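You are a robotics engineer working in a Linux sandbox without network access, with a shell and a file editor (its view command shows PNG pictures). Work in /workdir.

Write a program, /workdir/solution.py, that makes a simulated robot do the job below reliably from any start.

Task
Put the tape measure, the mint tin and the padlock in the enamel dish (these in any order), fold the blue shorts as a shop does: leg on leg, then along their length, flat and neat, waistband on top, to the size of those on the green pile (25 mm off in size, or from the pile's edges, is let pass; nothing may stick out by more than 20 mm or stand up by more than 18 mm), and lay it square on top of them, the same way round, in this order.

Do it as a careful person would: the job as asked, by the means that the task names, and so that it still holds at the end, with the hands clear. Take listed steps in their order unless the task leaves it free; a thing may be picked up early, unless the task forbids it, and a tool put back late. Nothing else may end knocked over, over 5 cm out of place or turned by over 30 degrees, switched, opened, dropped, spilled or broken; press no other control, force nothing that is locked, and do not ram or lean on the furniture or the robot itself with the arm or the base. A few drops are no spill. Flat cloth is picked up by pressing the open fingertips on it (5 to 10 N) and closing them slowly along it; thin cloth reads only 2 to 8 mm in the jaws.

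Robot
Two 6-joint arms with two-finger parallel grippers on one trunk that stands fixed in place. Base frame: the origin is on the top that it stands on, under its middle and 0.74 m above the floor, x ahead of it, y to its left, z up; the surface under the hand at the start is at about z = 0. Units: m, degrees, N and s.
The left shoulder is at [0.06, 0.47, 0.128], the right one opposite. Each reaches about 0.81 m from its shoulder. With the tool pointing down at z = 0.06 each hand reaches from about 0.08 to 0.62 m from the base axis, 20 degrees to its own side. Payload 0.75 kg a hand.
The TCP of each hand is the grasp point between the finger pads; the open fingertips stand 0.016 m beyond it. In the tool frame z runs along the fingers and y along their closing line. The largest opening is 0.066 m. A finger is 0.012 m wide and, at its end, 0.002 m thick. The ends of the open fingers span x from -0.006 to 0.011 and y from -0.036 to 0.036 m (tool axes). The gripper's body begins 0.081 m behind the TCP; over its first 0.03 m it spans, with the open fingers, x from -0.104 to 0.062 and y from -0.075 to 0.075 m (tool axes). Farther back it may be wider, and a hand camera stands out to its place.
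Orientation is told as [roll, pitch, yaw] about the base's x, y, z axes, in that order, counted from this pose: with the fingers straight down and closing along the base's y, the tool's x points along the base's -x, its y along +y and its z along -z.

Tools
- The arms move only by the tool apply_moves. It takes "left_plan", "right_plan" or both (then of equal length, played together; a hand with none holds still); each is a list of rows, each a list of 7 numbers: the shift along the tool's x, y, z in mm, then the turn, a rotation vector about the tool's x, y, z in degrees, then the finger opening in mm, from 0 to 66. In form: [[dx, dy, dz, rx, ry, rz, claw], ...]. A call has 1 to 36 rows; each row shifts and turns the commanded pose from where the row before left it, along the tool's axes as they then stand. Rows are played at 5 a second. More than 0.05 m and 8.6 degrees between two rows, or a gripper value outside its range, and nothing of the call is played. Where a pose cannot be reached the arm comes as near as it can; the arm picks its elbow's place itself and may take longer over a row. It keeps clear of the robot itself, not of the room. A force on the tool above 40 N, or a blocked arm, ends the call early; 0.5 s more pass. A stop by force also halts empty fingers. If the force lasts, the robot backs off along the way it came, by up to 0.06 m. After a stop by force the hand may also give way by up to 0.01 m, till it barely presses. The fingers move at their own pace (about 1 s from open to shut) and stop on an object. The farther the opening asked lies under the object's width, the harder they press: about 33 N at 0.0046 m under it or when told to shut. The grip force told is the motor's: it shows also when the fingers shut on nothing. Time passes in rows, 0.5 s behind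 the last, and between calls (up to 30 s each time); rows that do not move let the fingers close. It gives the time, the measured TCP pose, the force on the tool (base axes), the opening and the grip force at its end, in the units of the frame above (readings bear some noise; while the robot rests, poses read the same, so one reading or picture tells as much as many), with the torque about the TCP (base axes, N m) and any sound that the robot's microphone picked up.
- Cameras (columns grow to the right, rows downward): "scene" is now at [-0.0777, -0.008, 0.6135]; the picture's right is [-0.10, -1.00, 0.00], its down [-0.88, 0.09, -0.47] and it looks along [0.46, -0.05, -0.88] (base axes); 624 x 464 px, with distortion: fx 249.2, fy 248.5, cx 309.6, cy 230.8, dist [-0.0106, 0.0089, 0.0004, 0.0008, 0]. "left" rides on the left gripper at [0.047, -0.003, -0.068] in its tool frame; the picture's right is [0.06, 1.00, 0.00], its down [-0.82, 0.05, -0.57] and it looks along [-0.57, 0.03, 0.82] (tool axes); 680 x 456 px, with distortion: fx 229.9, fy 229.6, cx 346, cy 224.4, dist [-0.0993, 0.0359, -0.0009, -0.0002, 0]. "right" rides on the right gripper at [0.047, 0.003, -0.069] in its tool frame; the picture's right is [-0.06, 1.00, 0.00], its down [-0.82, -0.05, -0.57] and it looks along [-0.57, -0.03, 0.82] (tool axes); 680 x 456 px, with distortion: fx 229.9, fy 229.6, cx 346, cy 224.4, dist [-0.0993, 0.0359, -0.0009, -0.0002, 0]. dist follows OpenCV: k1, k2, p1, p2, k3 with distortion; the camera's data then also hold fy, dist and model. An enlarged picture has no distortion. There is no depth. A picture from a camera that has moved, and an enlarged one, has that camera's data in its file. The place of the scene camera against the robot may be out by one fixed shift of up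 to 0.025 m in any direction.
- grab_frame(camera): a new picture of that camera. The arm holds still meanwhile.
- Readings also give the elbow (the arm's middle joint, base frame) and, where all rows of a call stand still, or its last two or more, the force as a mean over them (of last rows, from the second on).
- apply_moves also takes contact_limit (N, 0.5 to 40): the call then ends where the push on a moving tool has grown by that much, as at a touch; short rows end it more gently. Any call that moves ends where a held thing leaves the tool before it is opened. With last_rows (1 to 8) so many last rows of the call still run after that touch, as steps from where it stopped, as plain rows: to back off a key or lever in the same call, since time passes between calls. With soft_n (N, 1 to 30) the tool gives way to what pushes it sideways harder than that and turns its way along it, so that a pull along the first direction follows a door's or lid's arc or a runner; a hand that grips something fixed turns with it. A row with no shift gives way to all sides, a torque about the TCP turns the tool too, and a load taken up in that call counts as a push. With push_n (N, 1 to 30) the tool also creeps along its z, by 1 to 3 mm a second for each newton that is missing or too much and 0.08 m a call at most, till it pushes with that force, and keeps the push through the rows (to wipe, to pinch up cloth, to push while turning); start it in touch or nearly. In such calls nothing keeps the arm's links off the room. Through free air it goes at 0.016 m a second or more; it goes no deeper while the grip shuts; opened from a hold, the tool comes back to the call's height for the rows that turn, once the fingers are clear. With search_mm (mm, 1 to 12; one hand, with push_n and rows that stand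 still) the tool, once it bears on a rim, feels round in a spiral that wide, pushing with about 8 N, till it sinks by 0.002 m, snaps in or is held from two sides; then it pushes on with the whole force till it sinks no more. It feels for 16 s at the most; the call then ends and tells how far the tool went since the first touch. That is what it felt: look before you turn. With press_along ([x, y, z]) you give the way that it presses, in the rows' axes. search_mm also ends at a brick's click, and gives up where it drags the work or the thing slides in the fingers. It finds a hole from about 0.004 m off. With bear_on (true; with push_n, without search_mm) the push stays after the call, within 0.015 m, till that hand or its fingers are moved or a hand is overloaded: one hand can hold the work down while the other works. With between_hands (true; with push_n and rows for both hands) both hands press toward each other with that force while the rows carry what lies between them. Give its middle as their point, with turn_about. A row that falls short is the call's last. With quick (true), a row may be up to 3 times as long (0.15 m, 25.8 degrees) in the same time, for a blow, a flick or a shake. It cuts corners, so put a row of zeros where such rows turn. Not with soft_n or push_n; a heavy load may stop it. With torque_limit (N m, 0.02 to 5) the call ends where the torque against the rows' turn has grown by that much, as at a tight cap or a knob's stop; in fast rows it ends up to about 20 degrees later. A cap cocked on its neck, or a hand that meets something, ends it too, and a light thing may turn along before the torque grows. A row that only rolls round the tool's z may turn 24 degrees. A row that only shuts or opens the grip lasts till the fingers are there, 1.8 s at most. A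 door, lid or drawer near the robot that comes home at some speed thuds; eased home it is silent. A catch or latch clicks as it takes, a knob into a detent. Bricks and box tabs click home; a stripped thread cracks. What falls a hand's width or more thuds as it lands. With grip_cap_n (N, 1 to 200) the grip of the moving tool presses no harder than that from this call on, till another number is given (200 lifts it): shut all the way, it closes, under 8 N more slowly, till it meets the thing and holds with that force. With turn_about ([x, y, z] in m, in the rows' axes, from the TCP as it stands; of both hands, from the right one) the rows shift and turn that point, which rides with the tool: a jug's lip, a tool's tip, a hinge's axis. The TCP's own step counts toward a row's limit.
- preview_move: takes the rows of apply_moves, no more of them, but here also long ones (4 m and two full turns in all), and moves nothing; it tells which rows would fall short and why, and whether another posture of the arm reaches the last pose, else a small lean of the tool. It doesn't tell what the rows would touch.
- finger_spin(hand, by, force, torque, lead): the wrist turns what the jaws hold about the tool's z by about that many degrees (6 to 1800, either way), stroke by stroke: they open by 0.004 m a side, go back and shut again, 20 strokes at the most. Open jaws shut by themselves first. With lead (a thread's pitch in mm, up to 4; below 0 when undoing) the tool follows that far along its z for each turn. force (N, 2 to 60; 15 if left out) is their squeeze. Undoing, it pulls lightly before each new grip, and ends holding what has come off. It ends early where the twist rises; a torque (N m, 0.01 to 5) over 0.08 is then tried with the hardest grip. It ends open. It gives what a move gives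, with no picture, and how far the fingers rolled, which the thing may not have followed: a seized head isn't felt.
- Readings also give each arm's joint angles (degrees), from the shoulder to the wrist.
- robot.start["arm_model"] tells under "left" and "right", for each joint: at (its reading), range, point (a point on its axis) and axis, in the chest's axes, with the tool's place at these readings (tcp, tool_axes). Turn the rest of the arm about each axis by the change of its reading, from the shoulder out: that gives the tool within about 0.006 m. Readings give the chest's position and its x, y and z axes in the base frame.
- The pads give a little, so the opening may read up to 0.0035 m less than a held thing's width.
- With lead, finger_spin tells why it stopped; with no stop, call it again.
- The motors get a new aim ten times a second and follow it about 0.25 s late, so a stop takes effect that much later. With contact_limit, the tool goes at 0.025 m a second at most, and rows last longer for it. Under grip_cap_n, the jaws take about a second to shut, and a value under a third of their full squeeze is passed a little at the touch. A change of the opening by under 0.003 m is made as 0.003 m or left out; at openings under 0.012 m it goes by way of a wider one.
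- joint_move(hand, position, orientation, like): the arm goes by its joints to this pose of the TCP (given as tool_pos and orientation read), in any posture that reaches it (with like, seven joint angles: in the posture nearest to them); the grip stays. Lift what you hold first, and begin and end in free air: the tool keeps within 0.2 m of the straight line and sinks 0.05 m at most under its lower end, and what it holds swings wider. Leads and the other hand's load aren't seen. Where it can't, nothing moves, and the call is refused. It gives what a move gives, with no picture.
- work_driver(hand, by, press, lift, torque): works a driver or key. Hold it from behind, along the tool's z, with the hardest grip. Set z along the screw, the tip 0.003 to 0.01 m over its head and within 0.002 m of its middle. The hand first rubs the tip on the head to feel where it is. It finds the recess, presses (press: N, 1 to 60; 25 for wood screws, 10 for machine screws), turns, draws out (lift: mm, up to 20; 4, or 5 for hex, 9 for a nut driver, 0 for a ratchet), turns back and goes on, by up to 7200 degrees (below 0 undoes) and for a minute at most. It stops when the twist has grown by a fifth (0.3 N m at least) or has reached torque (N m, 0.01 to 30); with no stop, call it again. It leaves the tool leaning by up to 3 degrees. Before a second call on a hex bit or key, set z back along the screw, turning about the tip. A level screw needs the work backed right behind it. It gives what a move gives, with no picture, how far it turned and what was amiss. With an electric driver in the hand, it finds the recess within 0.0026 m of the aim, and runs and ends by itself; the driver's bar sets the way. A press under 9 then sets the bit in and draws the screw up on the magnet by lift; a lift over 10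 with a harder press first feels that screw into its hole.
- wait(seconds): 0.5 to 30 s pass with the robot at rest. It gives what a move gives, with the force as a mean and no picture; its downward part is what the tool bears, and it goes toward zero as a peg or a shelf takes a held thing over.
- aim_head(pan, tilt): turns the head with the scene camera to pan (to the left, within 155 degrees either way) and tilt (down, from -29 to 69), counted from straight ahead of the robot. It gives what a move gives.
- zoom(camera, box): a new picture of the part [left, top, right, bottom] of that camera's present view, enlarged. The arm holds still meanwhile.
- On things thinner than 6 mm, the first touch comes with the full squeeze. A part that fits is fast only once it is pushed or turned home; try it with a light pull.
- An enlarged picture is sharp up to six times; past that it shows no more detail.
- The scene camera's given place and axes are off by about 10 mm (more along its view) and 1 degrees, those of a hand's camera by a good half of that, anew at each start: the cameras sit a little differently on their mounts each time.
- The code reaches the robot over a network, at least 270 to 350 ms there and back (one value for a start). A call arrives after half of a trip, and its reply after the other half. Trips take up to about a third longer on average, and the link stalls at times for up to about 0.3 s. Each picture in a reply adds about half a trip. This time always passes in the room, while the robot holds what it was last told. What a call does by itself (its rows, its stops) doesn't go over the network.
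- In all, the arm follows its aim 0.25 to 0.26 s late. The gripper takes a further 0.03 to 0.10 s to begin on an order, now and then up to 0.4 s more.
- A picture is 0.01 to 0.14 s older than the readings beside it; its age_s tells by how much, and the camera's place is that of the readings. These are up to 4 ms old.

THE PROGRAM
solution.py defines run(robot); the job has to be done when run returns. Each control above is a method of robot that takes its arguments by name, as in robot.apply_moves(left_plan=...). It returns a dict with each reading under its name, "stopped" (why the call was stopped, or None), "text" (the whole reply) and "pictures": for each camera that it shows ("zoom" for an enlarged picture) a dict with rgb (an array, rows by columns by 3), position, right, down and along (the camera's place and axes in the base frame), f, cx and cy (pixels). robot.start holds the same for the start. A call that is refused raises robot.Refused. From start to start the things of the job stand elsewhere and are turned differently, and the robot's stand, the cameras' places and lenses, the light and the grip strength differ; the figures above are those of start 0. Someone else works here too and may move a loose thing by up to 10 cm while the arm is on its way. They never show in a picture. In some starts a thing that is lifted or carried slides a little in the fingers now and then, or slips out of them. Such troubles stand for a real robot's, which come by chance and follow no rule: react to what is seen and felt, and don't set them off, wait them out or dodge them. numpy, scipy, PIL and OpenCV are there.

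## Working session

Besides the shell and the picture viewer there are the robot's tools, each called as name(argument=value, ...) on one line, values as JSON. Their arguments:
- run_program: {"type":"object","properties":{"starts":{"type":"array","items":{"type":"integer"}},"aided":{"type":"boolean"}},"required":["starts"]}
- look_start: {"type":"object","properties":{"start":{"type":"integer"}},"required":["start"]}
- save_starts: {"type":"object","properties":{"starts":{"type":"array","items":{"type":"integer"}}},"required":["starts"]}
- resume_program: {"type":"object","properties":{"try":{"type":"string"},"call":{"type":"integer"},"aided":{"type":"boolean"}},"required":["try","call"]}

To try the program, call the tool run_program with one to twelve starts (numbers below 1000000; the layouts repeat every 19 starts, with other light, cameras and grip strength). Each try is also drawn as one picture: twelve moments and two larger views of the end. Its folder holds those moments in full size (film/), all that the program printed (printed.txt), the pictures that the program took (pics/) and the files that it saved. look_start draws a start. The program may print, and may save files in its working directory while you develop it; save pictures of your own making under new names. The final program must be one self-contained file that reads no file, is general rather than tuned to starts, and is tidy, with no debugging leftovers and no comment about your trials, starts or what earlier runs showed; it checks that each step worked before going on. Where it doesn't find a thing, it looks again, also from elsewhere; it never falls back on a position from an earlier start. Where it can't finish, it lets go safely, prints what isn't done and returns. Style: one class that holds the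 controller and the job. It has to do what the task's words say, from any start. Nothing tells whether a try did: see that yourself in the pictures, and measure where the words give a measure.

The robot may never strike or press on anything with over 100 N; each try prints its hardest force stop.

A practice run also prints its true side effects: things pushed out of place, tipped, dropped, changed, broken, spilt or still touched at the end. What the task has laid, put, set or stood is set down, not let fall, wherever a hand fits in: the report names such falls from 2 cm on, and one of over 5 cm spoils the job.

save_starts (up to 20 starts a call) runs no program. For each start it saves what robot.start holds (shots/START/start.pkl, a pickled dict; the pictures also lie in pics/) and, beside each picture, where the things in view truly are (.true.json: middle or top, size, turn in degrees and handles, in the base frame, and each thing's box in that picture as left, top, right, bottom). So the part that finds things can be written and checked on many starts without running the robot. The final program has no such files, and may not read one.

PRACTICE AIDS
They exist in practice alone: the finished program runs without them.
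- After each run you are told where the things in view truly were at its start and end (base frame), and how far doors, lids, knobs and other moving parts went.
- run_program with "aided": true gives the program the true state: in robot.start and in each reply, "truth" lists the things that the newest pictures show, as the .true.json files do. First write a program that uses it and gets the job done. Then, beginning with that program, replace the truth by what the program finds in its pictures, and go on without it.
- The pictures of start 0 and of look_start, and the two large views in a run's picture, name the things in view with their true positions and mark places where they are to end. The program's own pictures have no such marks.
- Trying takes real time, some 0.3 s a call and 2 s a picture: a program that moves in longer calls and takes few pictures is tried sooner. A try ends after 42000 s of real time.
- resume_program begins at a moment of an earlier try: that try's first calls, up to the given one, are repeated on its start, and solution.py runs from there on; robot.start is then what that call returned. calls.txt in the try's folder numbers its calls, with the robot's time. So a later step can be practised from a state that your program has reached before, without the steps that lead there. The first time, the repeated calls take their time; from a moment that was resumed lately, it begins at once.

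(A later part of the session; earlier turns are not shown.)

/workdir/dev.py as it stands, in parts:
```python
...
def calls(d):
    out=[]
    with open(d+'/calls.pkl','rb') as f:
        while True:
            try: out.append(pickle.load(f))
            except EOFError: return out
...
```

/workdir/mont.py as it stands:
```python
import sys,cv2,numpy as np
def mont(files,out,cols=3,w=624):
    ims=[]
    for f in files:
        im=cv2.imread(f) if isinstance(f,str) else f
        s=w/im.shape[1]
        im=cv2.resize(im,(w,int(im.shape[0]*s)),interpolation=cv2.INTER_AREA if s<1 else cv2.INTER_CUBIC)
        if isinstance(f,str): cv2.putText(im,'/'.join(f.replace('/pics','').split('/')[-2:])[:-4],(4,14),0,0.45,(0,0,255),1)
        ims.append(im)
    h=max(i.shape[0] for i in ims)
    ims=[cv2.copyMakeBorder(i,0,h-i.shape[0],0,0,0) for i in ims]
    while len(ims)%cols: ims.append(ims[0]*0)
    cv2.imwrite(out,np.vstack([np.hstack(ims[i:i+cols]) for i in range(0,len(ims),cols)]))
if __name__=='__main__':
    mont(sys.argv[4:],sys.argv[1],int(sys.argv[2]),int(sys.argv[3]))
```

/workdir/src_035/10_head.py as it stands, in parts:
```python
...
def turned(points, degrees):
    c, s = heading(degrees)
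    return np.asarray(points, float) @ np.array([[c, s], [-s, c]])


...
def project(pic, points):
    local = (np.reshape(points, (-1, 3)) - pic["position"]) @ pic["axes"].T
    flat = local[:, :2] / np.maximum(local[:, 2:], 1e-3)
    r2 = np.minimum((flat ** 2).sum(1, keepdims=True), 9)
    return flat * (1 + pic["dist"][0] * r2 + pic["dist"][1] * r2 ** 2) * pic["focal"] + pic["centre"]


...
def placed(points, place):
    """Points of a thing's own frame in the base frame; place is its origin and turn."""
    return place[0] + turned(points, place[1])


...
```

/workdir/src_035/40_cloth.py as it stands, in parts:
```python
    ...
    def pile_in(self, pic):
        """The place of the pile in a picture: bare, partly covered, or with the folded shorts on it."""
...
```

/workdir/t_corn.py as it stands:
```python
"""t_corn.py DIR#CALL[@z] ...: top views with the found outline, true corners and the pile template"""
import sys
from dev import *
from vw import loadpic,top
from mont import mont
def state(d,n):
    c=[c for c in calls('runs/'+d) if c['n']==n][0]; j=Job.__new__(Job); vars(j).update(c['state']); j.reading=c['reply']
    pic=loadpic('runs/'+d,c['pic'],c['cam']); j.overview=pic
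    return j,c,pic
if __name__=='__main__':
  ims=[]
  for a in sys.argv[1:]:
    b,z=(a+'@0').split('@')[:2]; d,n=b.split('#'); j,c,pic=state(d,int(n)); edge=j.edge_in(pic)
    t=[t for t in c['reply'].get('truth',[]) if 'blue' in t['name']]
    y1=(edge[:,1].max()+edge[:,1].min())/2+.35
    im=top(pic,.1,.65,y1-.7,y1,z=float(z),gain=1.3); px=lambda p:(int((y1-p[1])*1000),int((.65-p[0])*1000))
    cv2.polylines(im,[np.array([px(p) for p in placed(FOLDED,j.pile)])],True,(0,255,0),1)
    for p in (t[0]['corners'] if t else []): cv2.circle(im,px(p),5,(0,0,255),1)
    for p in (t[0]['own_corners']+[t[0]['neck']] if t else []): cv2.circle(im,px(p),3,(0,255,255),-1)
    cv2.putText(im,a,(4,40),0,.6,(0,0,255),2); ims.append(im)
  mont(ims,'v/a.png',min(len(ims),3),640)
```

```bash
cd /workdir && cat t_pf.py; export OMP_NUM_THREADS=1; awk '/^#12[89] |^#1[3-9][0-9] /,0' runs/035_start121/log.txt | head -75 | cut -c1-200
```

```text
import glob,re
from t_corn import *
for d in sorted(sum([glob.glob(f'runs/{a}_*') for a in sys.argv[1:]],[])):
    L=open(d+'/log.txt').read(); C={c['n']:c for c in calls(d)}; out=[]
    for m in re.finditer(r'^#(\d+) (<lambda>|find_pile) ',L,re.M):
        c=C[int(m[1])]; j=Job.__new__(Job); vars(j).update(c['state']); pic=loadpic(d,c['pic'],c['cam']); T=c['reply'].get('truth',[])
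        G=[t for t in T if 'green' in t['name']]
        if not G: continue
        g=max(G,key=lambda t:t['centre'][2]); P=(np.array(g['centre'][:2])-turned((.139,.1585),g['yaw']-90),g['yaw']-90)
        M=[]; f=j.fit_pile; j.fit_pile=lambda *a:(lambda r:(M.append(r[1]),r)[1])(f(*a)); e=j.pile_in(pic); o=outlines(cv2.morphologyEx(colour_mask(pic['rgb'],'olive'),cv2.MORPH_CLOSE,np.ones((7,7))))
        a=area(on_plane(pic,o[0],.024))/area(FOLDED) if o else 0
        if .2<a<.9 or e is None or M[0]>.007: out.append(f"#{m[1]}{'F' if 'scene' in c['pic'] else ''} a{a:.2f} m{np.round(M,4)} "+('none' if e is None else '%d,%d,%d'%(*(1000*(centred(e)-centred(P))[:2]),wrap(e[1]-P[1],180))))
    print(d[5:],' | '.join(out))
#128 survey 153_zoom.png ([[0.555, -0.222, 0.015], [0.597, 0.365, 0.015], [0.129, 0.299, 0.01], [0.103, -0.066, 0.013]], [0.114, 0.119, 0.007], 0.94, 0.027)
  area 0.95 flat 0.014 strip 0.240
#129 front_sign 154_zoom.png ([[0.555, -0.222, 0.015], [0.597, 0.365, 0.015], [0.129, 0.299, 0.01], [0.103, -0.066, 0.013]], [0.114, 0.119, 0.007], 0.94, 0.027)
  > front_sign [] 0.03220045939087868
  > seam_ends [] {'left': array([ 0.1216, -0.0683]), 'right': array([ 0.5192, -0.2173])}
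#130 229.1|1286 pinch l p=[ 0.123 -0.06   0.017] e=[ 1. -0. -3.] F=[0.1, -2.7, 10.4] w=34.6 
#130 229.1|1286 pinch r p=[ 0.516 -0.218  0.019] e=[-2. -5. -1.] F=[-3.0, -2.7, 10.8] w=37.2 
#131 230.9|1305 pinch l p=[ 0.123 -0.05   0.016] e=[ 1. -2. -4.] F=[1.6, -7.2, 8.0] w=3.6 
#131 230.9|1305 pinch r p=[ 0.517 -0.208  0.019] e=[-1. -9. -1.] F=[-5.3, -4.9, 7.5] w=4.8 
  > side_lane [] -0.15999999999999998
#132 235.5|1348 carry l p=[ 0.149 -0.209  0.152] e=[  8.   2. -10.] F=[-0.4, 8.1, -1.6] w=3.1 
#132 235.5|1348 carry r p=[ 0.529 -0.353  0.299] e=[-4.  5. -4.] F=[-7.5, -0.3, -6.0] w=2.2 
#133 survey 159_scene.png ([[0.567, -0.366, 0.289], [0.612, 0.142, 0.015], [0.164, 0.045, 0.011], [0.132, -0.218, 0.133]], [0.151, -0.137, 0.006], 0.7, 0.296)
#134 survey 160_zoom.png ([[0.566, -0.366, 0.288], [0.612, 0.142, 0.015], [0.164, 0.045, 0.011], [0.132, -0.218, 0.133]], [0.151, -0.137, 0.006], 0.7, 0.296)
  > seam_ends [] {'left': array([0.1788, 0.042 ]), 'right': array([0.5785, 0.1467])}
#135 241.0|1399 carry l p=[0.177 0.036 0.037] e=[-0.  1. -3.] F=[1.2, -3.9, -1.8] w=3.1 
#135 241.0|1399 carry r p=[0.56  0.103 0.03 ] e=[ -4.  -8. -14.] F=[-5.8, -7.1, 1.9] w=2.2 
#136 242.0|1408 settle l p=[0.177 0.042 0.031] e=[-0.  0. -0.] F=[1.8, -3.7, 0.2] w=3.4 
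#136 242.0|1408 settle r p=[0.56  0.106 0.028] e=[  3. -11.  -8.] F=[-4.2, -8.3, 4.4] w=2.2 
#137 243.2|1422 stroke_out l p=[0.176 0.042 0.03 ] e=[-1.  1. -1.] F=[-0.5, -1.6, -0.1] w=16.3 
#137 243.2|1422 stroke_out r p=[0.557 0.11  0.03 ] e=[ 0. -7. -6.] F=[-1.0, -1.5, 2.4] w=16.1 
#138 244.6|1438 settle l p=[0.174 0.089 0.029] e=[-0.  1. -0.] F=[-0.1, -3.5, -1.2] w=16.3 
#138 244.6|1438 settle r p=[0.546 0.12  0.028] e=[ 12. -14.   0.] F=[-2.3, -8.1, 6.4] w=16.1 
#139 246.1|1451 park l p=[0.173 0.091 0.123] e=[-1.  3. -7.] F=[1.0, 0.2, -2.2] w=16.3 
#139 246.1|1451 park r p=[0.532 0.128 0.093] e=[ -2.  -4. -36.] F=[-0.6, -0.7, -2.9] w=16.1 
#142 survey 169_scene.png ([[0.597, 0.135, 0.035], [0.607, 0.154, 0.014], [0.161, 0.049, 0.009], [0.157, 0.023, 0.017]], [0.148, -0.133, 0.002], 0.49, 0.035)
#143 survey 170_zoom.png ([[0.597, 0.135, 0.035], [0.607, 0.154, 0.014], [0.161, 0.049, 0.009], [0.157, 0.023, 0.017]], [0.148, -0.133, 0.002], 0.49, 0.035)
  area 0.50 flat 0.246 strip 0.015
#144 find_pile 171_zoom.png ([[0.597, 0.135, 0.035], [0.607, 0.154, 0.014], [0.161, 0.049, 0.009], [0.157, 0.023, 0.017]], [0.148, -0.133, 0.002], 0.49, 0.035)
  > plan_push [] Push(spot=array([0.1512, 0.3067]), square=-97, skew=6, length=0.267)
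#145 259.2|1463 push_pile l p=[0.346 0.772 0.02 ] e=[-3. -1. -3.] F=[0.2, 1.0, 1.9] w=63.6 
#146 263.8|1469 push_pile l p=[0.382 0.507 0.038] e=[-5. -2. -7.] F=[-1.4, -1.2, -0.5] w=63.6 
#147 265.2|1470 park l p=[0.382 0.507 0.116] e=[ -4.  -1. -14.] F=[-0.4, -0.2, -1.9] w=63.6 
  > push_pile [] True
#149 find_pile 177_zoom.png ([[0.597, 0.135, 0.035], [0.607, 0.154, 0.014], [0.161, 0.049, 0.009], [0.157, 0.023, 0.017]], [0.148, -0.133, 0.002], 0.49, 0.035)
#150 survey 178_scene.png ([[0.597, 0.135, 0.035], [0.607, 0.154, 0.014], [0.161, 0.049, 0.009], [0.157, 0.023, 0.017]], [0.148, -0.133, 0.002], 0.49, 0.035)
#151 survey 179_zoom.png ([[0.597, 0.135, 0.035], [0.607, 0.154, 0.014], [0.161, 0.049, 0.009], [0.157, 0.023, 0.017]], [0.148, -0.133, 0.002], 0.49, 0.035)
  area 0.50 flat 0.247 strip 0.015
== strip (array([ 0.152 , -0.1545]), 0.2210489744756393) 0.015 pile (array([0.1554, 0.1984]), -11.482529852879427)
#152 273.5|1481 pinch l p=[0.43  0.122 0.046] e=[ 6.  3. 26.] F=[-2.0, 6.1, 26.9] w=64.3 
#152 273.5|1481 pinch r p=[ 0.403 -0.156  0.02 ] e=[ 2. -4. -1.] F=[0.7, -0.3, 4.0] w=39.6 
#153 275.3|1504 pinch l p=[0.423 0.108 0.018] e=[-1.  3. -3.] F=[-2.7, 3.7, 6.0] w=2.4 
#153 275.3|1504 pinch r p=[ 0.405 -0.145  0.02 ] e=[ 2. -5. -1.] F=[-3.6, -4.5, 12.4] w=5.8 
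#154 278.1|1537 pinch l p=[0.43  0.115 0.021] e=[-0.  3.  0.] F=[1.0, -0.7, 0.7] w=66.0 
#155 280.0|1561 pinch l p=[0.43  0.103 0.019] e=[ 1.  3. -2.] F=[-2.3, 3.1, 6.2] w=3.4 
#156 283.6|1603 carry l p=[0.34  0.118 0.327] e=[  3.  -1. -12.] F=[-0.3, -0.2, -3.1] w=3.1 
#156 283.6|1603 carry r p=[ 0.316 -0.142  0.33 ] e=[  3.   1. -15.] F=[-0.8, 0.1, -3.7] w=2.4 
#157 287.1|1633 carry l p=[0.207 0.47  0.345] e=[-2. -1.  2.] F=[-0.1, -1.3, -3.1] w=3.1 
#157 287.1|1633 carry r p=[0.155 0.212 0.321] e=[  1.   1. -18.] F=[-0.3, -7.6, -5.5] w=2.4 
#158 289.7|1664 carry l p=[0.28  0.46  0.193] e=[-5. -1.  2.] F=[-2.7, -1.7, -2.9] w=3.1 
#158 289.7|1664 carry r p=[0.224 0.2   0.197] e=[  2.  -0. -10.] F=[-0.1, 0.2, 0.6] w=2.4 
#159 292.2|1698 carry l p=[0.446 0.428 0.087] e=[-7.  0.  1.] F=[-3.8, -0.7, 0.1] w=3.1 
#159 292.2|1698 carry r p=[0.383 0.165 0.08 ] e=[ -6.  -2. -15.] F=[-4.8, -7.1, -0.4] w=2.4 
#160 293.6|1718 settle l p=[0.473 0.424 0.06 ] e=[-7.  2.  0.] F=[-4.9, -0.2, 1.3] w=3.1 
#160 293.6|1718 settle r p=[0.406 0.166 0.068] e=[ -8.   1. -10.] F=[0.3, 2.7, 1.4] w=2.4 
#161 overhang 190_zoom.png ([[0.349, 0.505, 0.027], [0.331, 0.519, 0.04], [0.203, 0.397, 0.02], [0.178, 0.364, 0.047]], [0.168, 0.225, 0.016], 0.32, 0.069)
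== overhang held [0.0078 0.0024 0.0083 0.0257]
#162 296.9|1752 carry l p=[0.38  0.442 0.332] e=[ 2. -1. -7.] F=[0.2, -0.1, -3.9] w=3.1 
#162 296.9|1752 carry r p=[0.32  0.183 0.308] e=[  6.   5. -35.] F=[4.5, 8.7, 0.9] w=2.4 
#163 299.0|1767 carry l p=[0.214 0.462 0.344] e=[2. 1. 5.] F=[1.0, 1.1, 1.5] w=3.1 
#163 299.0|1767 carry r p=[0.156 0.207 0.337] e=[  0.   6. -23.] F=[-0.9, -5.7, -4.6] w=2.4 
#164 301.5|1787 carry l p=[0.284 0.451 0.192] e=[-3. -1.  0.] F=[-2.1, -1.0, -1.1] w=3.1 
#164 301.5|1787 carry r p=[0.22  0.19  0.197] e=[ -4.  -1. -15.] F=[-1.2, -7.1, -1.7] w=2.4 
#165 304.3|1815 carry l p=[0.448 0.419 0.085] e=[-6.  2. -1.] F=[-4.6, -0.2, 0.8] w=3.1 
#165 304.3|1815 carry r p=[0.385 0.156 0.092] e=[-5. -1. -7.] F=[0.2, 1.4, 1.5] w=2.4 
#166 305.7|1829 settle l p=[0.473 0.413 0.062] e=[-7.  1. -0.] F=[-4.9, -0.9, 0.8] w=3.1 
#166 305.7|1829 settle r p=[0.405 0.155 0.061] e=[-10.   1. -10.] F=[-4.6, -5.9, 2.0] w=2.4 
#167 overhang 197_zoom.png ([[0.351, 0.495, 0.034], [0.332, 0.506, 0.039], [0.187, 0.384, 0.024], [0.176, 0.35, 0.051]], [0.16, 0.198, 0.007], 0.32, 0.068)
== overhang held [0.0097 0.0199 0.0129 0.0134]
#168 309.1|1861 carry l p=[0.384 0.433 0.333] e=[ 3.  0. -6.] F=[-0.2, -0.2, -3.7] w=3.1 
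#168 309.1|1861 carry r p=[0.322 0.176 0.304] e=[  6.   8. -39.] F=[0.0, -0.2, -3.3] w=2.4 
#169 311.2|1874 carry l p=[0.217 0.465 0.339] e=[1. 1. 4.] F=[0.6, 0.6, 0.8] w=3.1 
#169 311.2|1874 carry r p=[0.162 0.211 0.328] e=[  2.   8. -36.] F=[-0.5, -1.2, -3.0] w=2.4 
#170 313.8|1894 carry l p=[0.289 0.451 0.195] e=[-3. -2.  4.] F=[-2.8, -1.7, -0.9] w=3.1 
#170 313.8|1894 carry r p=[0.228 0.191 0.208] e=[ -1.  -1. -16.] F=[-1.7, -6.5, -2.8] w=2.4 
```

```bash
cd /workdir && export OMP_NUM_THREADS=1; python t_pf.py 035 | cut -c1-400; python - <<'E'
import sys; sys.path.insert(0,'/workdir')
from t_corn import *
ims=[]
for n in (144,149):
    j,c,pic=state('035_start121',n)
    im=np.clip(pic['raw']['rgb'][...,::-1]*1.0,0,255).astype(np.uint8).copy()
    T=c['reply']['truth']; G=[t for t in T if 'green' in t['name']]; print(G, j.pile)
    e=j.pile_in(pic); print(e)
    cv2.polylines(im,[np.int32(project(pic,[at(p,.032) for p in placed(FOLDED,e)]))],True,(0,0,255),1)
    for g in G:
        P=(np.array(g['centre'][:2])-turned((.139,.1585),g['yaw']-90),g['yaw']-90)
        cv2.polylines(im,[np.int32(project(pic,[at(p,g['foot_top_z'][1]) for p in placed(FOLDED,P)]))],True,(0,255,0),1)
    ims.append(im)
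mont(ims,'v/a.png',2,800)
E
```

```text
035_start115 #226 a0.07 m[0.0112] 0,2,0 | #354 a0.04 m[0.0076] 9,5,0
035_start116 
035_start117 #184 a0.05 m[0.0082] -6,-7,-1 | #189 a0.04 m[0.0076] -7,-5,0 | #194 a0.08 m[0.007] -7,-9,0
035_start120 
035_start121 #191 a0.08 m[0.0131] none | #192F a2.30 m[0.012] -15,-4,7 | #211 a0.09 m[0.0137] none | #212F a2.35 m[0.0119] -15,-8,3 | #227 a0.09 m[0.0139] none | #228F a2.29 m[0.0119] -15,-8,3 | #243 a0.09 m[0.0139] none | #244F a2.31 m[0.0119] -15,-8,3 | #259 a0.09 m[0.0138] none | #260F a2.30 m[0.0119] -15,-8,3 | #275 a0.09 m[0.014] none | #276F a2.30 m[0.012] -15,-8,3 | #291 a0.09 m[0.0139] non
035_start122 #171 a0.09 m[0.0079] 3,5,-4
035_start125 #213 a0.05 m[0.0074] 0,4,0 | #218 a0.06 m[0.0079] 0,0,0
035_start126 #165 a0.75 m[0.0178 0.014 ] none | #166F a0.73 m[0.0178 0.0171] none
035_start127 
035_start129 
035_start130 
035_start132 
[{'name': 'folded green shorts', 'centre': [0.349, 0.595, 0.024], 'size': [0.317, 0.278, 0.016], 'yaw': 95.0, 'tilt': 0, 'foot_top_z': [0.016, 0.032]}, {'name': 'folded green shorts', 'centre': [0.353, 0.598, 0.008], 'size': [0.317, 0.278, 0.016], 'yaw': 95.0, 'tilt': 0, 'foot_top_z': [-0.003, 0.018]}] (array([0.2249, 0.4229]), 5.279284065146537)
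(array([0.2248, 0.4227]), 5.254078924195303)
[{'name': 'folded green shorts', 'centre': [0.323, 0.327, 0.024], 'size': [0.317, 0.278, 0.016], 'yaw': 80.0, 'tilt': 0, 'foot_top_z': [0.016, 0.032]}, {'name': 'folded green shorts', 'centre': [0.328, 0.325, 0.008], 'size': [0.317, 0.278, 0.016], 'yaw': 79.0, 'tilt': 0, 'foot_top_z': [-0.003, 0.018]}] (array([0.1681, 0.1959]), -10.670966512506462)
(array([0.1554, 0.1984]), -11.482529852879427)
```

View /workdir/v/a.png

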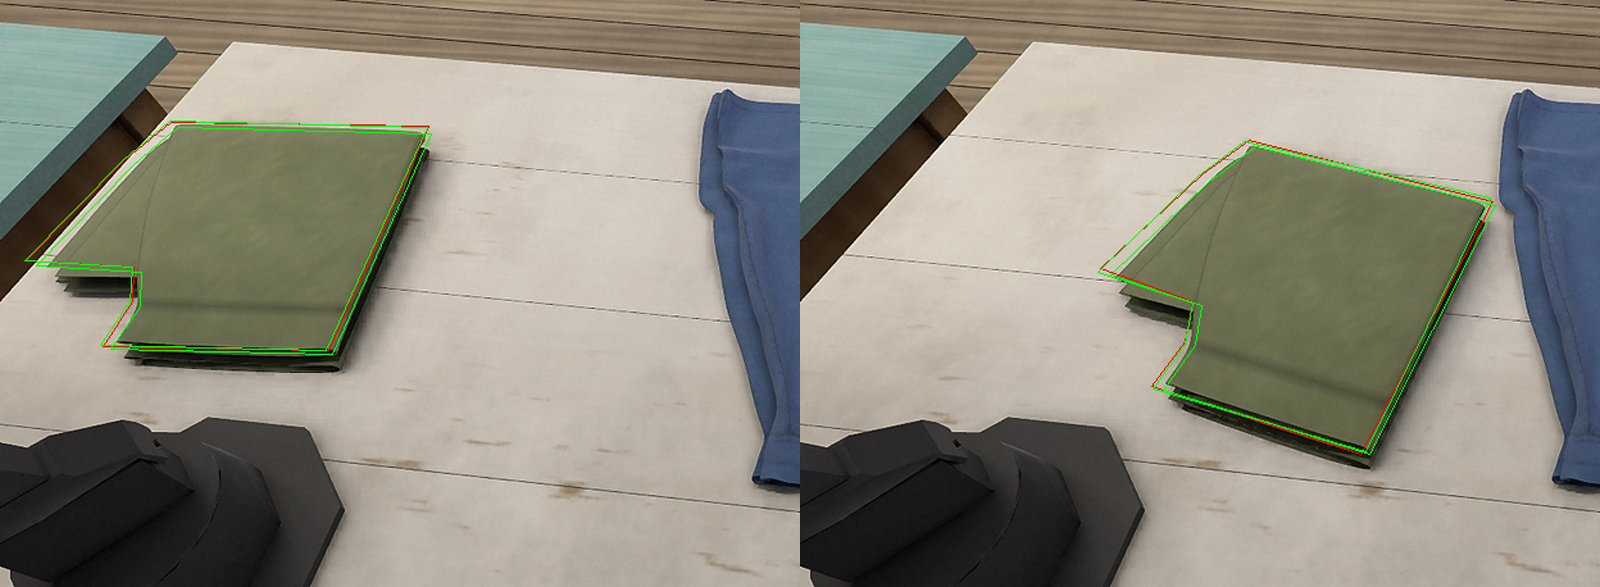

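```bash
cd /workdir && awk '/^#170 /,/^#197 /' runs/035_start115/log.txt | cut -c1-190; grep -n "stop" runs/035_start*/log.txt | cut -c1-230 | grep -v start12[17] 
```

```text
#170 survey 199_zoom.png ([[0.572, 0.163, 0.028], [0.587, 0.163, 0.006], [0.131, 0.039, 0.01], [0.125, 0.049, 0.018]], [0.127, -0.133, 0.011], 0.48, 0.034)
  area 0.48 flat 0.244 strip 0.010
== strip (array([ 0.1221, -0.1404]), 0.17428946764851383) 0.01 pile (array([0.1601, 0.1856]), -9.50205120468127)
#171 330.9|1810 pinch l p=[0.389 0.12  0.03 ] e=[ 2. -8.  9.] F=[0.0, -3.4, 14.0] w=44.6 
#171 330.9|1810 pinch r p=[ 0.376 -0.135  0.018] e=[-1. -5. -3.] F=[1.1, 0.7, 2.0] w=40.3 
#172 332.7|1828 pinch l p=[0.387 0.122 0.017] e=[ 1.  7. -3.] F=[-1.4, 4.9, 3.0] w=0.0 
#172 332.7|1828 pinch r p=[ 0.381 -0.123  0.018] e=[ 4. -6. -3.] F=[-0.5, -3.2, 8.5] w=6.2 
#173 335.7|1859 pinch l p=[0.392 0.122 0.032] e=[ 1.  0. 11.] F=[-0.5, -1.9, 6.4] w=49.6 
#174 338.1|1884 pinch l p=[0.389 0.117 0.02 ] e=[-1.  9. -1.] F=[-2.8, 3.4, -0.1] w=0.0 
#175 341.1|1912 pinch l p=[0.396 0.118 0.032] e=[ 2.  4. 11.] F=[0.4, -0.8, 2.3] w=55.8 
#176 342.9|1932 pinch l p=[0.394 0.111 0.019] e=[-1.  9. -1.] F=[-3.9, 4.8, 0.8] w=0.0 
  setback the fingers came up empty
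#177 345.4|1959 park l p=[0.393 0.106 0.122] e=[-2.  4. -8.] F=[-0.2, 0.4, -1.0] w=36.0 
#177 345.4|1959 park r p=[ 0.373 -0.124  0.112] e=[ -4.  -7. -18.] F=[0.4, -0.4, -1.7] w=36.3 
#180 survey 210_scene.png ([[0.574, 0.165, 0.028], [0.589, 0.164, 0.006], [0.132, 0.031, 0.011], [0.125, 0.04, 0.019]], [0.136, -0.14, 0.011], 0.48, 0.033)
#181 survey 211_zoom.png ([[0.574, 0.165, 0.028], [0.589, 0.164, 0.006], [0.132, 0.031, 0.011], [0.125, 0.04, 0.019]], [0.136, -0.14, 0.011], 0.48, 0.033)
  area 0.48 flat 0.252 strip 0.013
#182 find_pile 212_zoom.png ([[0.574, 0.165, 0.028], [0.589, 0.164, 0.006], [0.132, 0.031, 0.011], [0.125, 0.04, 0.019]], [0.136, -0.14, 0.011], 0.48, 0.033)
#183 survey 213_scene.png ([[0.574, 0.165, 0.028], [0.589, 0.164, 0.006], [0.132, 0.031, 0.011], [0.125, 0.04, 0.019]], [0.136, -0.14, 0.011], 0.48, 0.033)
#184 survey 214_zoom.png ([[0.574, 0.165, 0.028], [0.589, 0.164, 0.006], [0.132, 0.031, 0.011], [0.125, 0.04, 0.019]], [0.136, -0.14, 0.011], 0.48, 0.033)
  area 0.48 flat 0.252 strip 0.013
== strip (array([ 0.126 , -0.1427]), 1.1846827601013097) 0.013 pile (array([0.1589, 0.1869]), -9.371128414265858)
#185 357.1|1975 pinch l p=[0.385 0.122 0.028] e=[ 1. -6.  7.] F=[-0.3, -2.3, 10.3] w=44.6 
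#185 357.1|1975 pinch r p=[ 0.388 -0.126  0.018] e=[ 1. -3. -3.] F=[0.8, 0.2, 1.0] w=39.1 
#186 358.9|1998 pinch l p=[0.384 0.117 0.018] e=[-1.  3. -3.] F=[-2.3, 3.5, 6.5] w=2.2 
#186 358.9|1998 pinch r p=[ 0.39  -0.118  0.017] e=[ 3. -7. -4.] F=[-2.6, -4.6, 7.2] w=5.0 
#187 361.8|2027 pinch l p=[0.386 0.12  0.028] e=[-0. -0.  7.] F=[-0.7, -1.4, 4.7] w=49.9 
#188 363.6|2048 pinch l p=[0.386 0.113 0.018] e=[-1.  6. -3.] F=[-2.8, 4.3, 2.3] w=2.2 
#189 366.5|2071 pinch l p=[0.386 0.113 0.03 ] e=[-2.  1.  9.] F=[0.0, 0.5, 0.7] w=56.4 
#190 368.8|2090 pinch l p=[0.39  0.104 0.02 ] e=[ 1.  5. -0.] F=[-0.2, 2.1, 4.5] w=4.0 
#191 372.3|2124 carry l p=[0.298 0.11  0.33 ] e=[ 2. -0. -9.] F=[-0.4, -0.2, -3.1] w=2.8 
#191 372.3|2124 carry r p=[ 0.299 -0.123  0.329] e=[  1.   2. -16.] F=[-1.6, 0.3, -4.1] w=4.7 
#192 375.6|2148 carry l p=[0.2   0.432 0.345] e=[-2. -0.  3.] F=[-1.2, -1.9, -2.8] w=2.8 
#192 375.6|2148 carry r p=[0.155 0.197 0.322] e=[ -1.  -1. -19.] F=[-1.0, -7.4, -5.0] w=4.7 
#193 378.1|2165 carry l p=[0.269 0.425 0.195] e=[-5. -1.  4.] F=[-2.9, -0.9, -1.3] w=2.8 
#193 378.1|2165 carry r p=[0.223 0.189 0.203] e=[-2. -1. -6.] F=[0.3, 2.6, 1.7] w=4.7 
#194 380.7|2186 carry l p=[0.435 0.399 0.087] e=[-8.  0.  1.] F=[-3.6, -0.4, -0.1] w=2.8 
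#194 380.7|2186 carry r p=[0.382 0.164 0.083] e=[-10.   1.  -8.] F=[-1.1, -0.5, 1.1] w=4.7 
#195 382.1|2201 settle l p=[0.464 0.394 0.062] e=[-7. -1.  1.] F=[-5.2, -1.0, 0.9] w=2.8 
#195 382.1|2201 settle r p=[0.408 0.161 0.064] e=[-14.   3.  -7.] F=[0.2, 2.4, 1.5] w=4.7 
#196 overhang 227_zoom.png ([[0.317, 0.474, 0.054], [0.285, 0.119, 0.001], [0.195, 0.161, 0.001], [0.192, 0.375, 0.04]], [0.169, 0.204, 0.095], 0.37, 0.096)
== overhang held [ 0.0055  0.1212  0.013  -0.0027]
#197 385.3|2232 carry l p=[0.37  0.411 0.334] e=[ 1.  0. -5.] F=[-1.0, 0.3, -3.2] w=2.8 
runs/035_start117/log.txt:61:#61 84.4|97 carry_to_dish r p=[ 0.233 -0.286  0.055] e=[ 1. -2. -4.] F=[-0.4, -0.7, -0.7] w=0.0 stopped in row 8 (right hand): the held thing left the tool; the commanded pose is now the measured one
runs/035_start120/log.txt:146:#116 193.8|1085 carry l p=[0.479 0.256 0.11 ] e=[161.  17. -86.] F=[-2.3, 2.0, -2.2] w=2.1 stopped in row 10 (right hand): the held thing left the tool; the commanded pose is now the measured one
runs/035_start120/log.txt:147:#116 193.8|1085 carry r p=[ 0.482 -0.083  0.099] e=[163. -24. -97.] F=[-3.2, -4.5, -1.0] w=0.0 stopped in row 10 (right hand): the held thing left the tool; the commanded pose is now the measured one
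runs/035_start125/log.txt:54:#52 69.5|84 carry_to_dish r p=[ 0.384 -0.217  0.055] e=[ 30. 141.  -4.] F=[-1.2, -0.3, -0.7] w=0.0 stopped in row 5 (right hand): the held thing left the tool; the commanded pose is now the measured on
runs/035_start125/log.txt:67:#66 88.8|107 carry_to_dish r p=[ 0.381 -0.221  0.055] e=[ 28. 137.  -4.] F=[-0.1, 0.6, -1.3] w=0.0 stopped in row 5 (right hand): the held thing left the tool; the commanded pose is now the measured on
runs/035_start132/log.txt:61:#61 83.5|98 carry_to_dish r p=[ 0.539 -0.348  0.05 ] e=[255. -12.  -9.] F=[0.6, -0.2, 0.0] w=0.0 stopped in row 6 (right hand): the held thing left the tool; the commanded pose is now the measured one
```

```bash
cd /workdir && awk '/^#146 /,/^#183 /' runs/035_start126/log.txt | cut -c1-175 | grep -v park; grep -E "pinch" runs/035_start121/log.txt | sed -n 25,36p | cut -c1-150;  grep -E "pinch" runs/035_start127/log.txt | sed -n 17,44p | cut -c1-150
```

```text
#146 survey 174_zoom.png ([[0.224, -0.26, 0.001], [0.209, 0.244, 0.035], [0.471, 0.194, 0.01], [0.465, -0.153, 0.01]], [0.481, 0.03, 0.003], 0.61, 0.05)
  area 0.62 flat 0.156 strip 0.140
#147 stitching_along 175_zoom.png ([[0.224, -0.26, 0.001], [0.209, 0.244, 0.035], [0.471, 0.194, 0.01], [0.465, -0.153, 0.01]], [0.481, 0.03, 0.003], 0.61, 0.05)
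#148 stitching_along 176_zoom.png ([[0.224, -0.26, 0.001], [0.209, 0.244, 0.035], [0.471, 0.194, 0.01], [0.465, -0.153, 0.01]], [0.481, 0.03, 0.003], 0.61, 0.05)
#149 stitching_along 177_zoom.png ([[0.224, -0.26, 0.001], [0.209, 0.244, 0.035], [0.471, 0.194, 0.01], [0.465, -0.153, 0.01]], [0.481, 0.03, 0.003], 0.61, 0.05)
#150 stitching_along 178_zoom.png ([[0.224, -0.26, 0.001], [0.209, 0.244, 0.035], [0.471, 0.194, 0.01], [0.465, -0.153, 0.01]], [0.481, 0.03, 0.003], 0.61, 0.05)
  > find_waistband [] [array([ 0.471 , -0.1525]), array([0.4896, 0.1949])]
  > end_grips [] {'left': Grip(point=array([0.4756, 0.1756]), yaw=-93.07046846695879, opening=46, side=-1.0, least=0.0003), 'right': Grip(point=array([ 0.4591, -0.1318]), yaw=
#151 263.5|1627 pinch l p=[0.478 0.182 0.019] e=[ 2.  5. -1.] F=[1.5, 0.0, 11.7] w=44.4 
#151 263.5|1627 pinch r p=[ 0.459 -0.139  0.018] e=[-0. -5. -2.] F=[0.2, -0.1, 11.5] w=44.6 
#152 265.8|1652 pinch l p=[0.469 0.182 0.019] e=[ 6.  4. -1.] F=[6.0, -2.7, 6.3] w=1.8 
#152 265.8|1652 pinch r p=[ 0.449 -0.139  0.018] e=[ 3. -6. -2.] F=[1.6, -0.4, 5.8] w=9.6 
#153 269.6|1684 carry l p=[0.396 0.202 0.526] e=[ 6. -1. -4.] F=[-1.9, 1.6, -5.5] w=1.6 
#153 269.6|1684 carry r p=[ 0.394 -0.124  0.525] e=[ 3.  2. -3.] F=[0.1, 0.8, 2.2] w=8.2 
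#154 272.1|1701 carry l p=[0.39  0.212 0.522] e=[-1.  9. -8.] F=[3.3, -6.0, 6.7] w=1.6 
#154 272.1|1701 carry r p=[ 0.389 -0.136  0.515] e=[ -1. -11. -13.] F=[3.5, 6.6, 3.8] w=8.0 
#155 hang 184_scene.png ([[0.444, -0.171, 0.054], [0.374, 0.251, 0.039], [0.405, 0.205, 0.506], [0.395, -0.144, 0.512]], [0.395, 0.046, 0.527], 0.16, 0.527)
  span 0.340 drop 0.47
#156 277.2|1732 carry l p=[0.65  0.258 0.076] e=[-10.   1.  -9.] F=[-8.7, 2.0, -2.1] w=1.6 
#156 277.2|1732 carry r p=[ 0.645 -0.087  0.07 ] e=[-10.  -6. -12.] F=[-7.3, -3.2, -1.6] w=2.0 
#157 280.3|1751 carry l p=[0.316 0.268 0.196] e=[-4.  8. -0.] F=[3.8, -11.2, -0.1] w=1.6 
#157 280.3|1751 carry r p=[ 0.313 -0.088  0.186] e=[ -7.  -7. -10.] F=[3.0, 13.8, -0.3] w=2.0 
#158 282.3|1766 carry l p=[0.151 0.269 0.05 ] e=[-1.  3.  9.] F=[0.2, -6.2, 2.2] w=1.6 
#158 282.3|1766 carry r p=[ 0.15  -0.09   0.046] e=[-2. -4.  5.] F=[0.4, 6.1, 1.1] w=2.0 
#159 283.6|1775 settle l p=[0.152 0.269 0.023] e=[-1.  6.  8.] F=[1.9, -3.4, 1.2] w=1.6 
#159 283.6|1775 settle r p=[ 0.151 -0.088  0.024] e=[-3. -6.  4.] F=[0.1, 3.3, 2.4] w=2.0 
#160 284.8|1782 stroke_out l p=[0.151 0.271 0.021] e=[-2.  9.  6.] F=[0.3, -1.3, 1.3] w=15.6 
#160 284.8|1782 stroke_out r p=[ 0.151 -0.09   0.021] e=[-3. -9.  2.] F=[-0.5, -0.2, 1.0] w=16.0 
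#161 286.2|1791 settle l p=[0.108 0.275 0.023] e=[1. 5. 5.] F=[1.7, -6.1, -0.4] w=15.8 
#161 286.2|1791 settle r p=[ 0.109 -0.098  0.02 ] e=[ 0. -9. -2.] F=[1.8, 6.9, -0.9] w=16.2 
  hold waist []
#165 find_pile 195_zoom.png ([[0.502, -0.219, 0.013], [0.54, 0.36, 0.016], [0.222, 0.269, 0.169], [0.231, -0.118, 0.189]], [0.22, 0.087, 0.178], 0.66, 0.189)
#166 find_pile 196_scene.png ([[0.502, -0.219, 0.013], [0.54, 0.36, 0.016], [0.222, 0.269, 0.169], [0.231, -0.118, 0.189]], [0.22, 0.087, 0.178], 0.66, 0.189)
#167 survey 197_scene.png ([[0.502, -0.219, 0.013], [0.54, 0.36, 0.016], [0.222, 0.269, 0.169], [0.231, -0.117, 0.189]], [0.22, 0.087, 0.178], 0.66, 0.189)
#168 survey 198_zoom.png ([[0.502, -0.219, 0.013], [0.54, 0.36, 0.016], [0.222, 0.269, 0.169], [0.231, -0.117, 0.189]], [0.22, 0.087, 0.178], 0.66, 0.189)
  area 0.59 flat 0.129 strip 0.122
  > wide_grips [] {'left': Grip(point=array([0.5239, 0.3401]), yaw=-96.52955857912326, opening=54, side=0, least=0.0003), 'right': Grip(point=array([ 0.4686, -0.1428]), yaw=83
#169 297.4|1855 pinch l p=[0.505 0.258 0.038] e=[-17. -82.  13.] F=[-0.7, -10.4, 2.1] w=54.0 
#169 297.4|1855 pinch r p=[ 0.459 -0.128  0.034] e=[-8. 16.  8.] F=[0.6, 9.9, 2.7] w=54.2 
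#170 303.6|1903 pinch l p=[0.519 0.292 0.019] e=[ -3. -49.  -7.] F=[-1.3, 0.8, 7.9] w=0.0 
#170 303.6|1903 pinch r p=[ 0.477 -0.158  0.019] e=[ 10. -14.  -7.] F=[-0.4, 0.2, 7.9] w=2.0 
#171 306.7|1929 pinch l p=[0.511 0.33  0.023] e=[-3. -9. -3.] F=[0.3, 0.7, 1.3] w=60.0 
#172 309.5|1954 pinch l p=[0.513 0.327 0.019] e=[ -2. -12.  -7.] F=[-2.3, 0.8, 11.0] w=4.0 
#173 313.2|1987 carry l p=[0.383 0.327 0.524] e=[-7. 38. -8.] F=[-2.0, -0.4, -6.4] w=3.2 
#173 313.2|1987 carry r p=[ 0.397 -0.211  0.518] e=[  7.   0. -13.] F=[-0.7, 1.0, -4.2] w=2.0 
#174 315.6|2005 carry l p=[0.382 0.344 0.523] e=[-8. 55. -8.] F=[3.5, -1.6, 4.8] w=3.2 
#174 315.6|2005 carry r p=[ 0.393 -0.227  0.519] e=[  2. -16. -11.] F=[2.1, 3.5, 3.8] w=2.0 
#175 hang 206_scene.png ([[0.408, -0.119, 0.059], [0.391, 0.366, 0.528], [0.507, 0.031, 0.308], [0.391, -0.234, 0.52]], [0.444, -0.101, 0.418], 0.25, 0.533)
  span 0.567 drop 0.45
  > side_lane [] -0.19
#176 322.4|2058 carry l p=[0.136 0.265 0.036] e=[  1. -35.   5.] F=[0.6, -0.3, 2.0] w=3.2 
#176 322.4|2058 carry r p=[ 0.143 -0.222  0.031] e=[ 8. -2. -0.] F=[2.8, 0.9, 1.4] w=2.0 
  hold legs [1, 1]
#180 find_pile 211_zoom.png ([[0.586, -0.099, 0.013], [0.106, 0.255, 0.023], [0.403, 0.036, 0.026], [0.15, -0.229, 0.035]], [0.282, -0.1, 0.016], 0.56, 0.045)
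#181 survey 212_scene.png ([[0.586, -0.099, 0.013], [0.106, 0.255, 0.023], [0.403, 0.036, 0.026], [0.15, -0.229, 0.035]], [0.282, -0.1, 0.016], 0.56, 0.045)
#182 survey 213_zoom.png ([[0.586, -0.099, 0.013], [0.106, 0.255, 0.023], [0.403, 0.036, 0.026], [0.15, -0.229, 0.035]], [0.282, -0.1, 0.016], 0.56, 0.045)
  area 0.56 flat 0.169 strip 0.133
#183 stitching_along 214_zoom.png ([[0.586, -0.099, 0.013], [0.106, 0.255, 0.023], [0.403, 0.036, 0.026], [0.15, -0.229, 0.035]], [0.282, -0.1, 0.016], 0.56, 0.045)
#204 368.0|2200 pinch l p=[0.32  0.538 0.076] e=[-3.  1.  6.] F=[-0.3, 0.8, 0.3] w=40.1 
#205 369.8|2202 pinch l p=[0.32  0.538 0.068] e=[-3.  1. -2.] F=[0.4, 0.9, 1.7] w=0.0 
#206 372.6|2208 pinch l p=[0.327 0.535 0.074] e=[-3.  0.  4.] F=[-0.1, -0.2, 0.8] w=46.1 
#207 374.6|2217 pinch l p=[0.327 0.535 0.065] e=[-3.  0. -5.] F=[1.0, 0.6, 1.8] w=0.0 
#218 386.4|2240 pinch l p=[0.319 0.505 0.07 ] e=[-1.  1. -1.] F=[0.9, 1.4, 0.9] w=33.1 
#219 388.3|2249 pinch l p=[0.319 0.504 0.061] e=[-0.  1. -9.] F=[0.8, 0.8, 2.3] w=0.0 
#220 391.3|2264 pinch l p=[0.327 0.505 0.076] e=[-1. -0.  6.] F=[0.7, 0.2, 1.1] w=40.1 
#221 393.4|2265 pinch l p=[0.327 0.505 0.068] e=[-0. -0. -2.] F=[0.9, -0.2, 1.6] w=0.0 
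#222 396.5|2274 pinch l p=[0.334 0.505 0.077] e=[-2. -0.  7.] F=[0.5, 1.7, 2.0] w=46.1 
#223 398.5|2281 pinch l p=[0.333 0.505 0.067] e=[-2. -0. -3.] F=[0.3, 0.7, 1.3] w=0.0 
#234 410.3|2306 pinch l p=[0.318 0.505 0.07 ] e=[-1.  1.  0.] F=[-0.3, -0.1, 1.8] w=33.1 
#235 412.1|2316 pinch l p=[0.318 0.504 0.063] e=[-2.  1. -7.] F=[0.7, 0.4, 1.6] w=0.0 
#145 260.5|1316 pinch l p=[0.402 0.084 0.018] e=[ 0.  7. -3.] F=[-2.9, 3.9, 5.0] w=3.5 
#145 260.5|1316 pinch r p=[ 0.4   -0.152  0.023] e=[ 2. -7.  2.] F=[-3.9, -4.6, 10.7] w=5.7 
#179 323.7|1756 pinch l p=[0.28  0.449 0.068] e=[-1.  2. -2.] F=[0.4, 0.7, 0.0] w=33.7 
#180 326.3|1775 pinch l p=[0.281 0.449 0.055] e=[ -0.   2. -15.] F=[-1.1, 0.3, 11.3] w=0.0 
#181 329.2|1795 pinch l p=[0.288 0.447 0.072] e=[-1.  0.  2.] F=[0.5, -0.7, 0.9] w=40.0 
#182 331.2|1805 pinch l p=[0.287 0.448 0.064] e=[-2.  1. -6.] F=[0.8, -0.8, 1.9] w=0.0 
#183 334.1|1820 pinch l p=[0.297 0.447 0.075] e=[-1.  1.  5.] F=[0.3, 0.5, 1.2] w=46.0 
#184 336.2|1831 pinch l p=[0.297 0.448 0.066] e=[-0.  1. -4.] F=[0.4, -0.1, 1.8] w=0.0 
#198 359.7|1874 pinch l p=[0.285 0.542 0.07 ] e=[-1.  2.  0.] F=[-0.3, 1.0, 1.6] w=33.7 
#199 362.3|1894 pinch l p=[0.286 0.541 0.055] e=[  0.   2. -15.] F=[-1.8, -0.2, 12.3] w=0.0 
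#200 365.2|1915 pinch l p=[0.293 0.541 0.072] e=[-2.  1.  2.] F=[0.1, 1.0, 2.0] w=40.0 
#201 368.1|1933 pinch l p=[0.294 0.541 0.055] e=[ -0.   1. -15.] F=[-2.1, -0.9, 13.7] w=0.0 
#202 371.1|1958 pinch l p=[0.299 0.542 0.072] e=[-3.  2.  2.] F=[0.9, -0.2, 2.2] w=46.0 
#203 374.0|1979 pinch l p=[0.3   0.542 0.056] e=[ -2.   2. -15.] F=[-2.7, -0.9, 10.2] w=0.0 
#213 386.4|2022 pinch l p=[0.285 0.535 0.07 ] e=[-1.  2. -0.] F=[0.3, 0.8, 1.9] w=36.1 
#214 389.2|2048 pinch l p=[0.286 0.535 0.054] e=[ -1.   1. -16.] F=[-2.1, -0.7, 14.1] w=0.0 
#215 392.2|2077 pinch l p=[0.292 0.534 0.072] e=[-2.  0.  2.] F=[0.7, 1.0, 1.6] w=40.0 
#216 395.3|2101 pinch l p=[0.293 0.534 0.055] e=[ -1.   0. -15.] F=[-2.3, -1.6, 11.7] w=0.0 
#217 398.4|2125 pinch l p=[0.3   0.537 0.073] e=[-1. -1.  3.] F=[1.3, -0.2, 2.2] w=46.0 
#218 401.5|2146 pinch l p=[0.301 0.537 0.055] e=[ -0.  -0. -15.] F=[-2.7, -1.0, 12.3] w=0.0 
#228 413.5|2178 pinch l p=[0.287 0.526 0.069] e=[-1.  2. -1.] F=[0.3, 0.7, 1.5] w=36.1 
#229 416.3|2197 pinch l p=[0.288 0.525 0.054] e=[  0.   2. -16.] F=[-2.3, -0.7, 13.6] w=0.0 
#230 419.3|2221 pinch l p=[0.294 0.529 0.07 ] e=[1. 0. 0.] F=[0.6, -0.4, 1.6] w=40.0 
#231 422.0|2241 pinch l p=[0.294 0.53  0.055] e=[  1.   1. -15.] F=[-2.6, -0.5, 12.8] w=0.0 
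#232 424.8|2263 pinch l p=[0.297 0.534 0.071] e=[-1.  0.  1.] F=[0.7, -1.0, 2.4] w=46.0 
#233 431.1|2342 pinch l p=[0.298 0.535 0.056] e=[ -1.   0. -15.] F=[0.8, -1.1, 9.2] w=0.4 
#244 445.2|2365 pinch l p=[0.289 0.525 0.071] e=[-1.  2.  1.] F=[0.0, 0.7, 2.0] w=33.2 
#245 448.1|2383 pinch l p=[0.29  0.524 0.054] e=[  0.   1. -16.] F=[-2.6, -1.6, 13.3] w=0.0 
```

```bash
cd /workdir && export OMP_NUM_THREADS=1; grep -n "inspect_dish" runs/035_start117/log.txt | tail -2 | cut -c1-60; python - <<'E'
import sys; sys.path.insert(0,'/workdir')
from t_corn import *
cs=calls('runs/035_start126')
for c in cs:
    if 161<=c['n']<=164: r=c['reply']; print(c['n'],c['name'],r['stopped'],r['left_tool_pos'],r['right_tool_pos'],r['left_contact_force'],r['right_contact_force'])
ims=[]
j,c,pic=state('035_start126',168); ims.append(pic['raw']['rgb'][...,::-1].copy())
j,c,pic=state('035_start126',167); ims.append(pic['raw']['rgb'][...,::-1].copy())
cs=calls('runs/035_start117'); c=[c for c in cs if c['pic']][-1]; j,c,pic=state('035_start117',c['n']); ims.append(pic['raw']['rgb'][...,::-1].copy())
print([ (t['name'],t['centre'],t.get('tilt')) for t in c['reply']['truth']])
mont(ims,'v/a.png',3,600)
E
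```

```text
81:#83 inspect_dish 100_zoom.png 
254:#197 inspect_dish 230_zoom.png ([[0.283, 0.669, 0.033], 
161 apply_moves None [0.1081, 0.2747, 0.0232] [0.109, -0.0978, 0.0196] [1.7, -6.1, -0.4] [1.8, 6.9, -0.9]
162 apply_moves None [0.1055, 0.2786, 0.1294] [0.1073, -0.0992, 0.1208] [-0.3, -4.8, -2.2] [0.4, 5.4, -2.1]
163 joint_move stopped (left hand): the force on the tool passed its limit at 49 N (the readings are from after the stop); the commanded pose is now the measured one [0.2237, 0.3024, 0.1755] [0.1227, -0.0692, 0.1406] [-0.1, -9.1, -0.2] [2.5, 8.1, -0.1]
164 joint_move stopped (right hand): the force on the tool passed its limit at 48 N (the readings are from after the stop); the commanded pose is now the measured one [0.2129, 0.2686, 0.186] [0.2292, -0.1178, 0.1906] [0.4, -8.8, 0.5] [-1.0, 6.9, 0.1]Traceback (most recent call last):
  File "<stdin>", line 10, in <module>
KeyError: 'centre'
```

View /workdir/v/a.png

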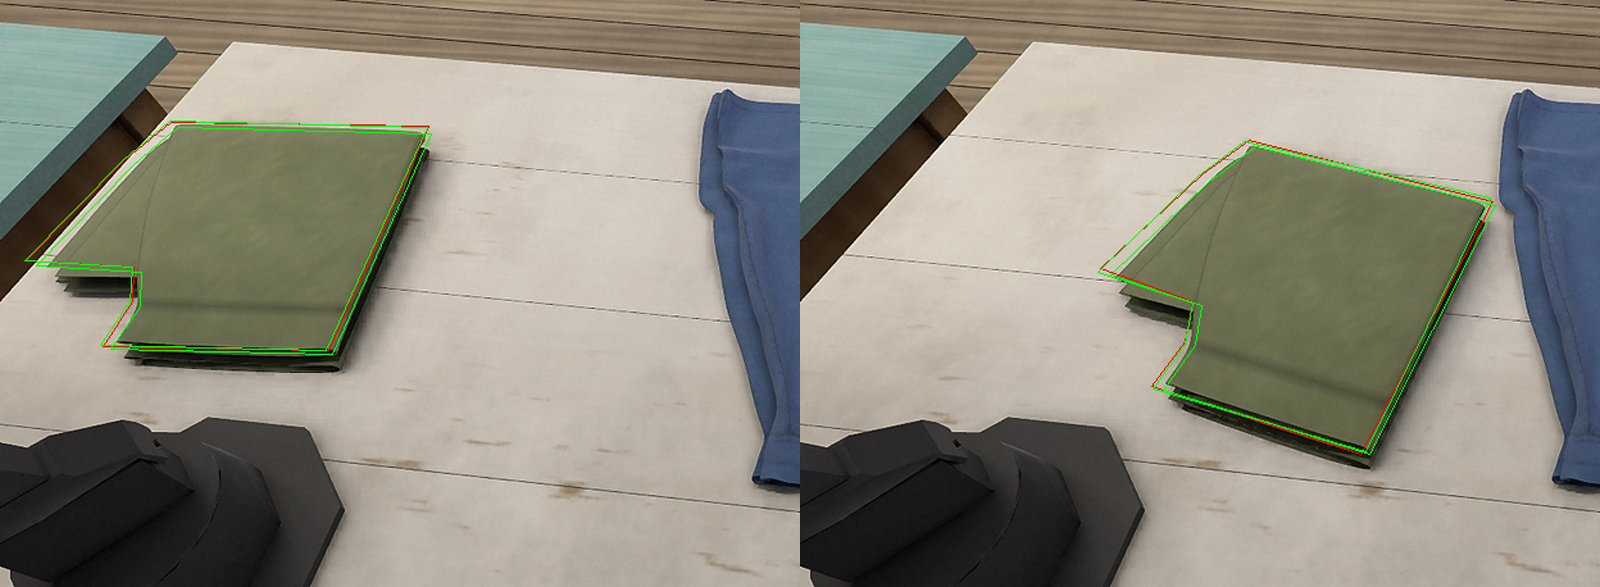

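```bash
cd /workdir && export OMP_NUM_THREADS=1; python - <<'E'
import sys; sys.path.insert(0,'/workdir')
from t_corn import *
ims=[]
j,c,pic=state('035_start126',168); ims.append(pic['raw']['rgb'][...,::-1].copy())
cs=calls('runs/035_start117'); c=[c for c in cs if c['pic']][-1]; j,c,pic=state('035_start117',c['n']); ims.append(pic['raw']['rgb'][...,::-1].copy())
mont(ims,'v/a.png',2,640)
E
```

```text
(no output)
```

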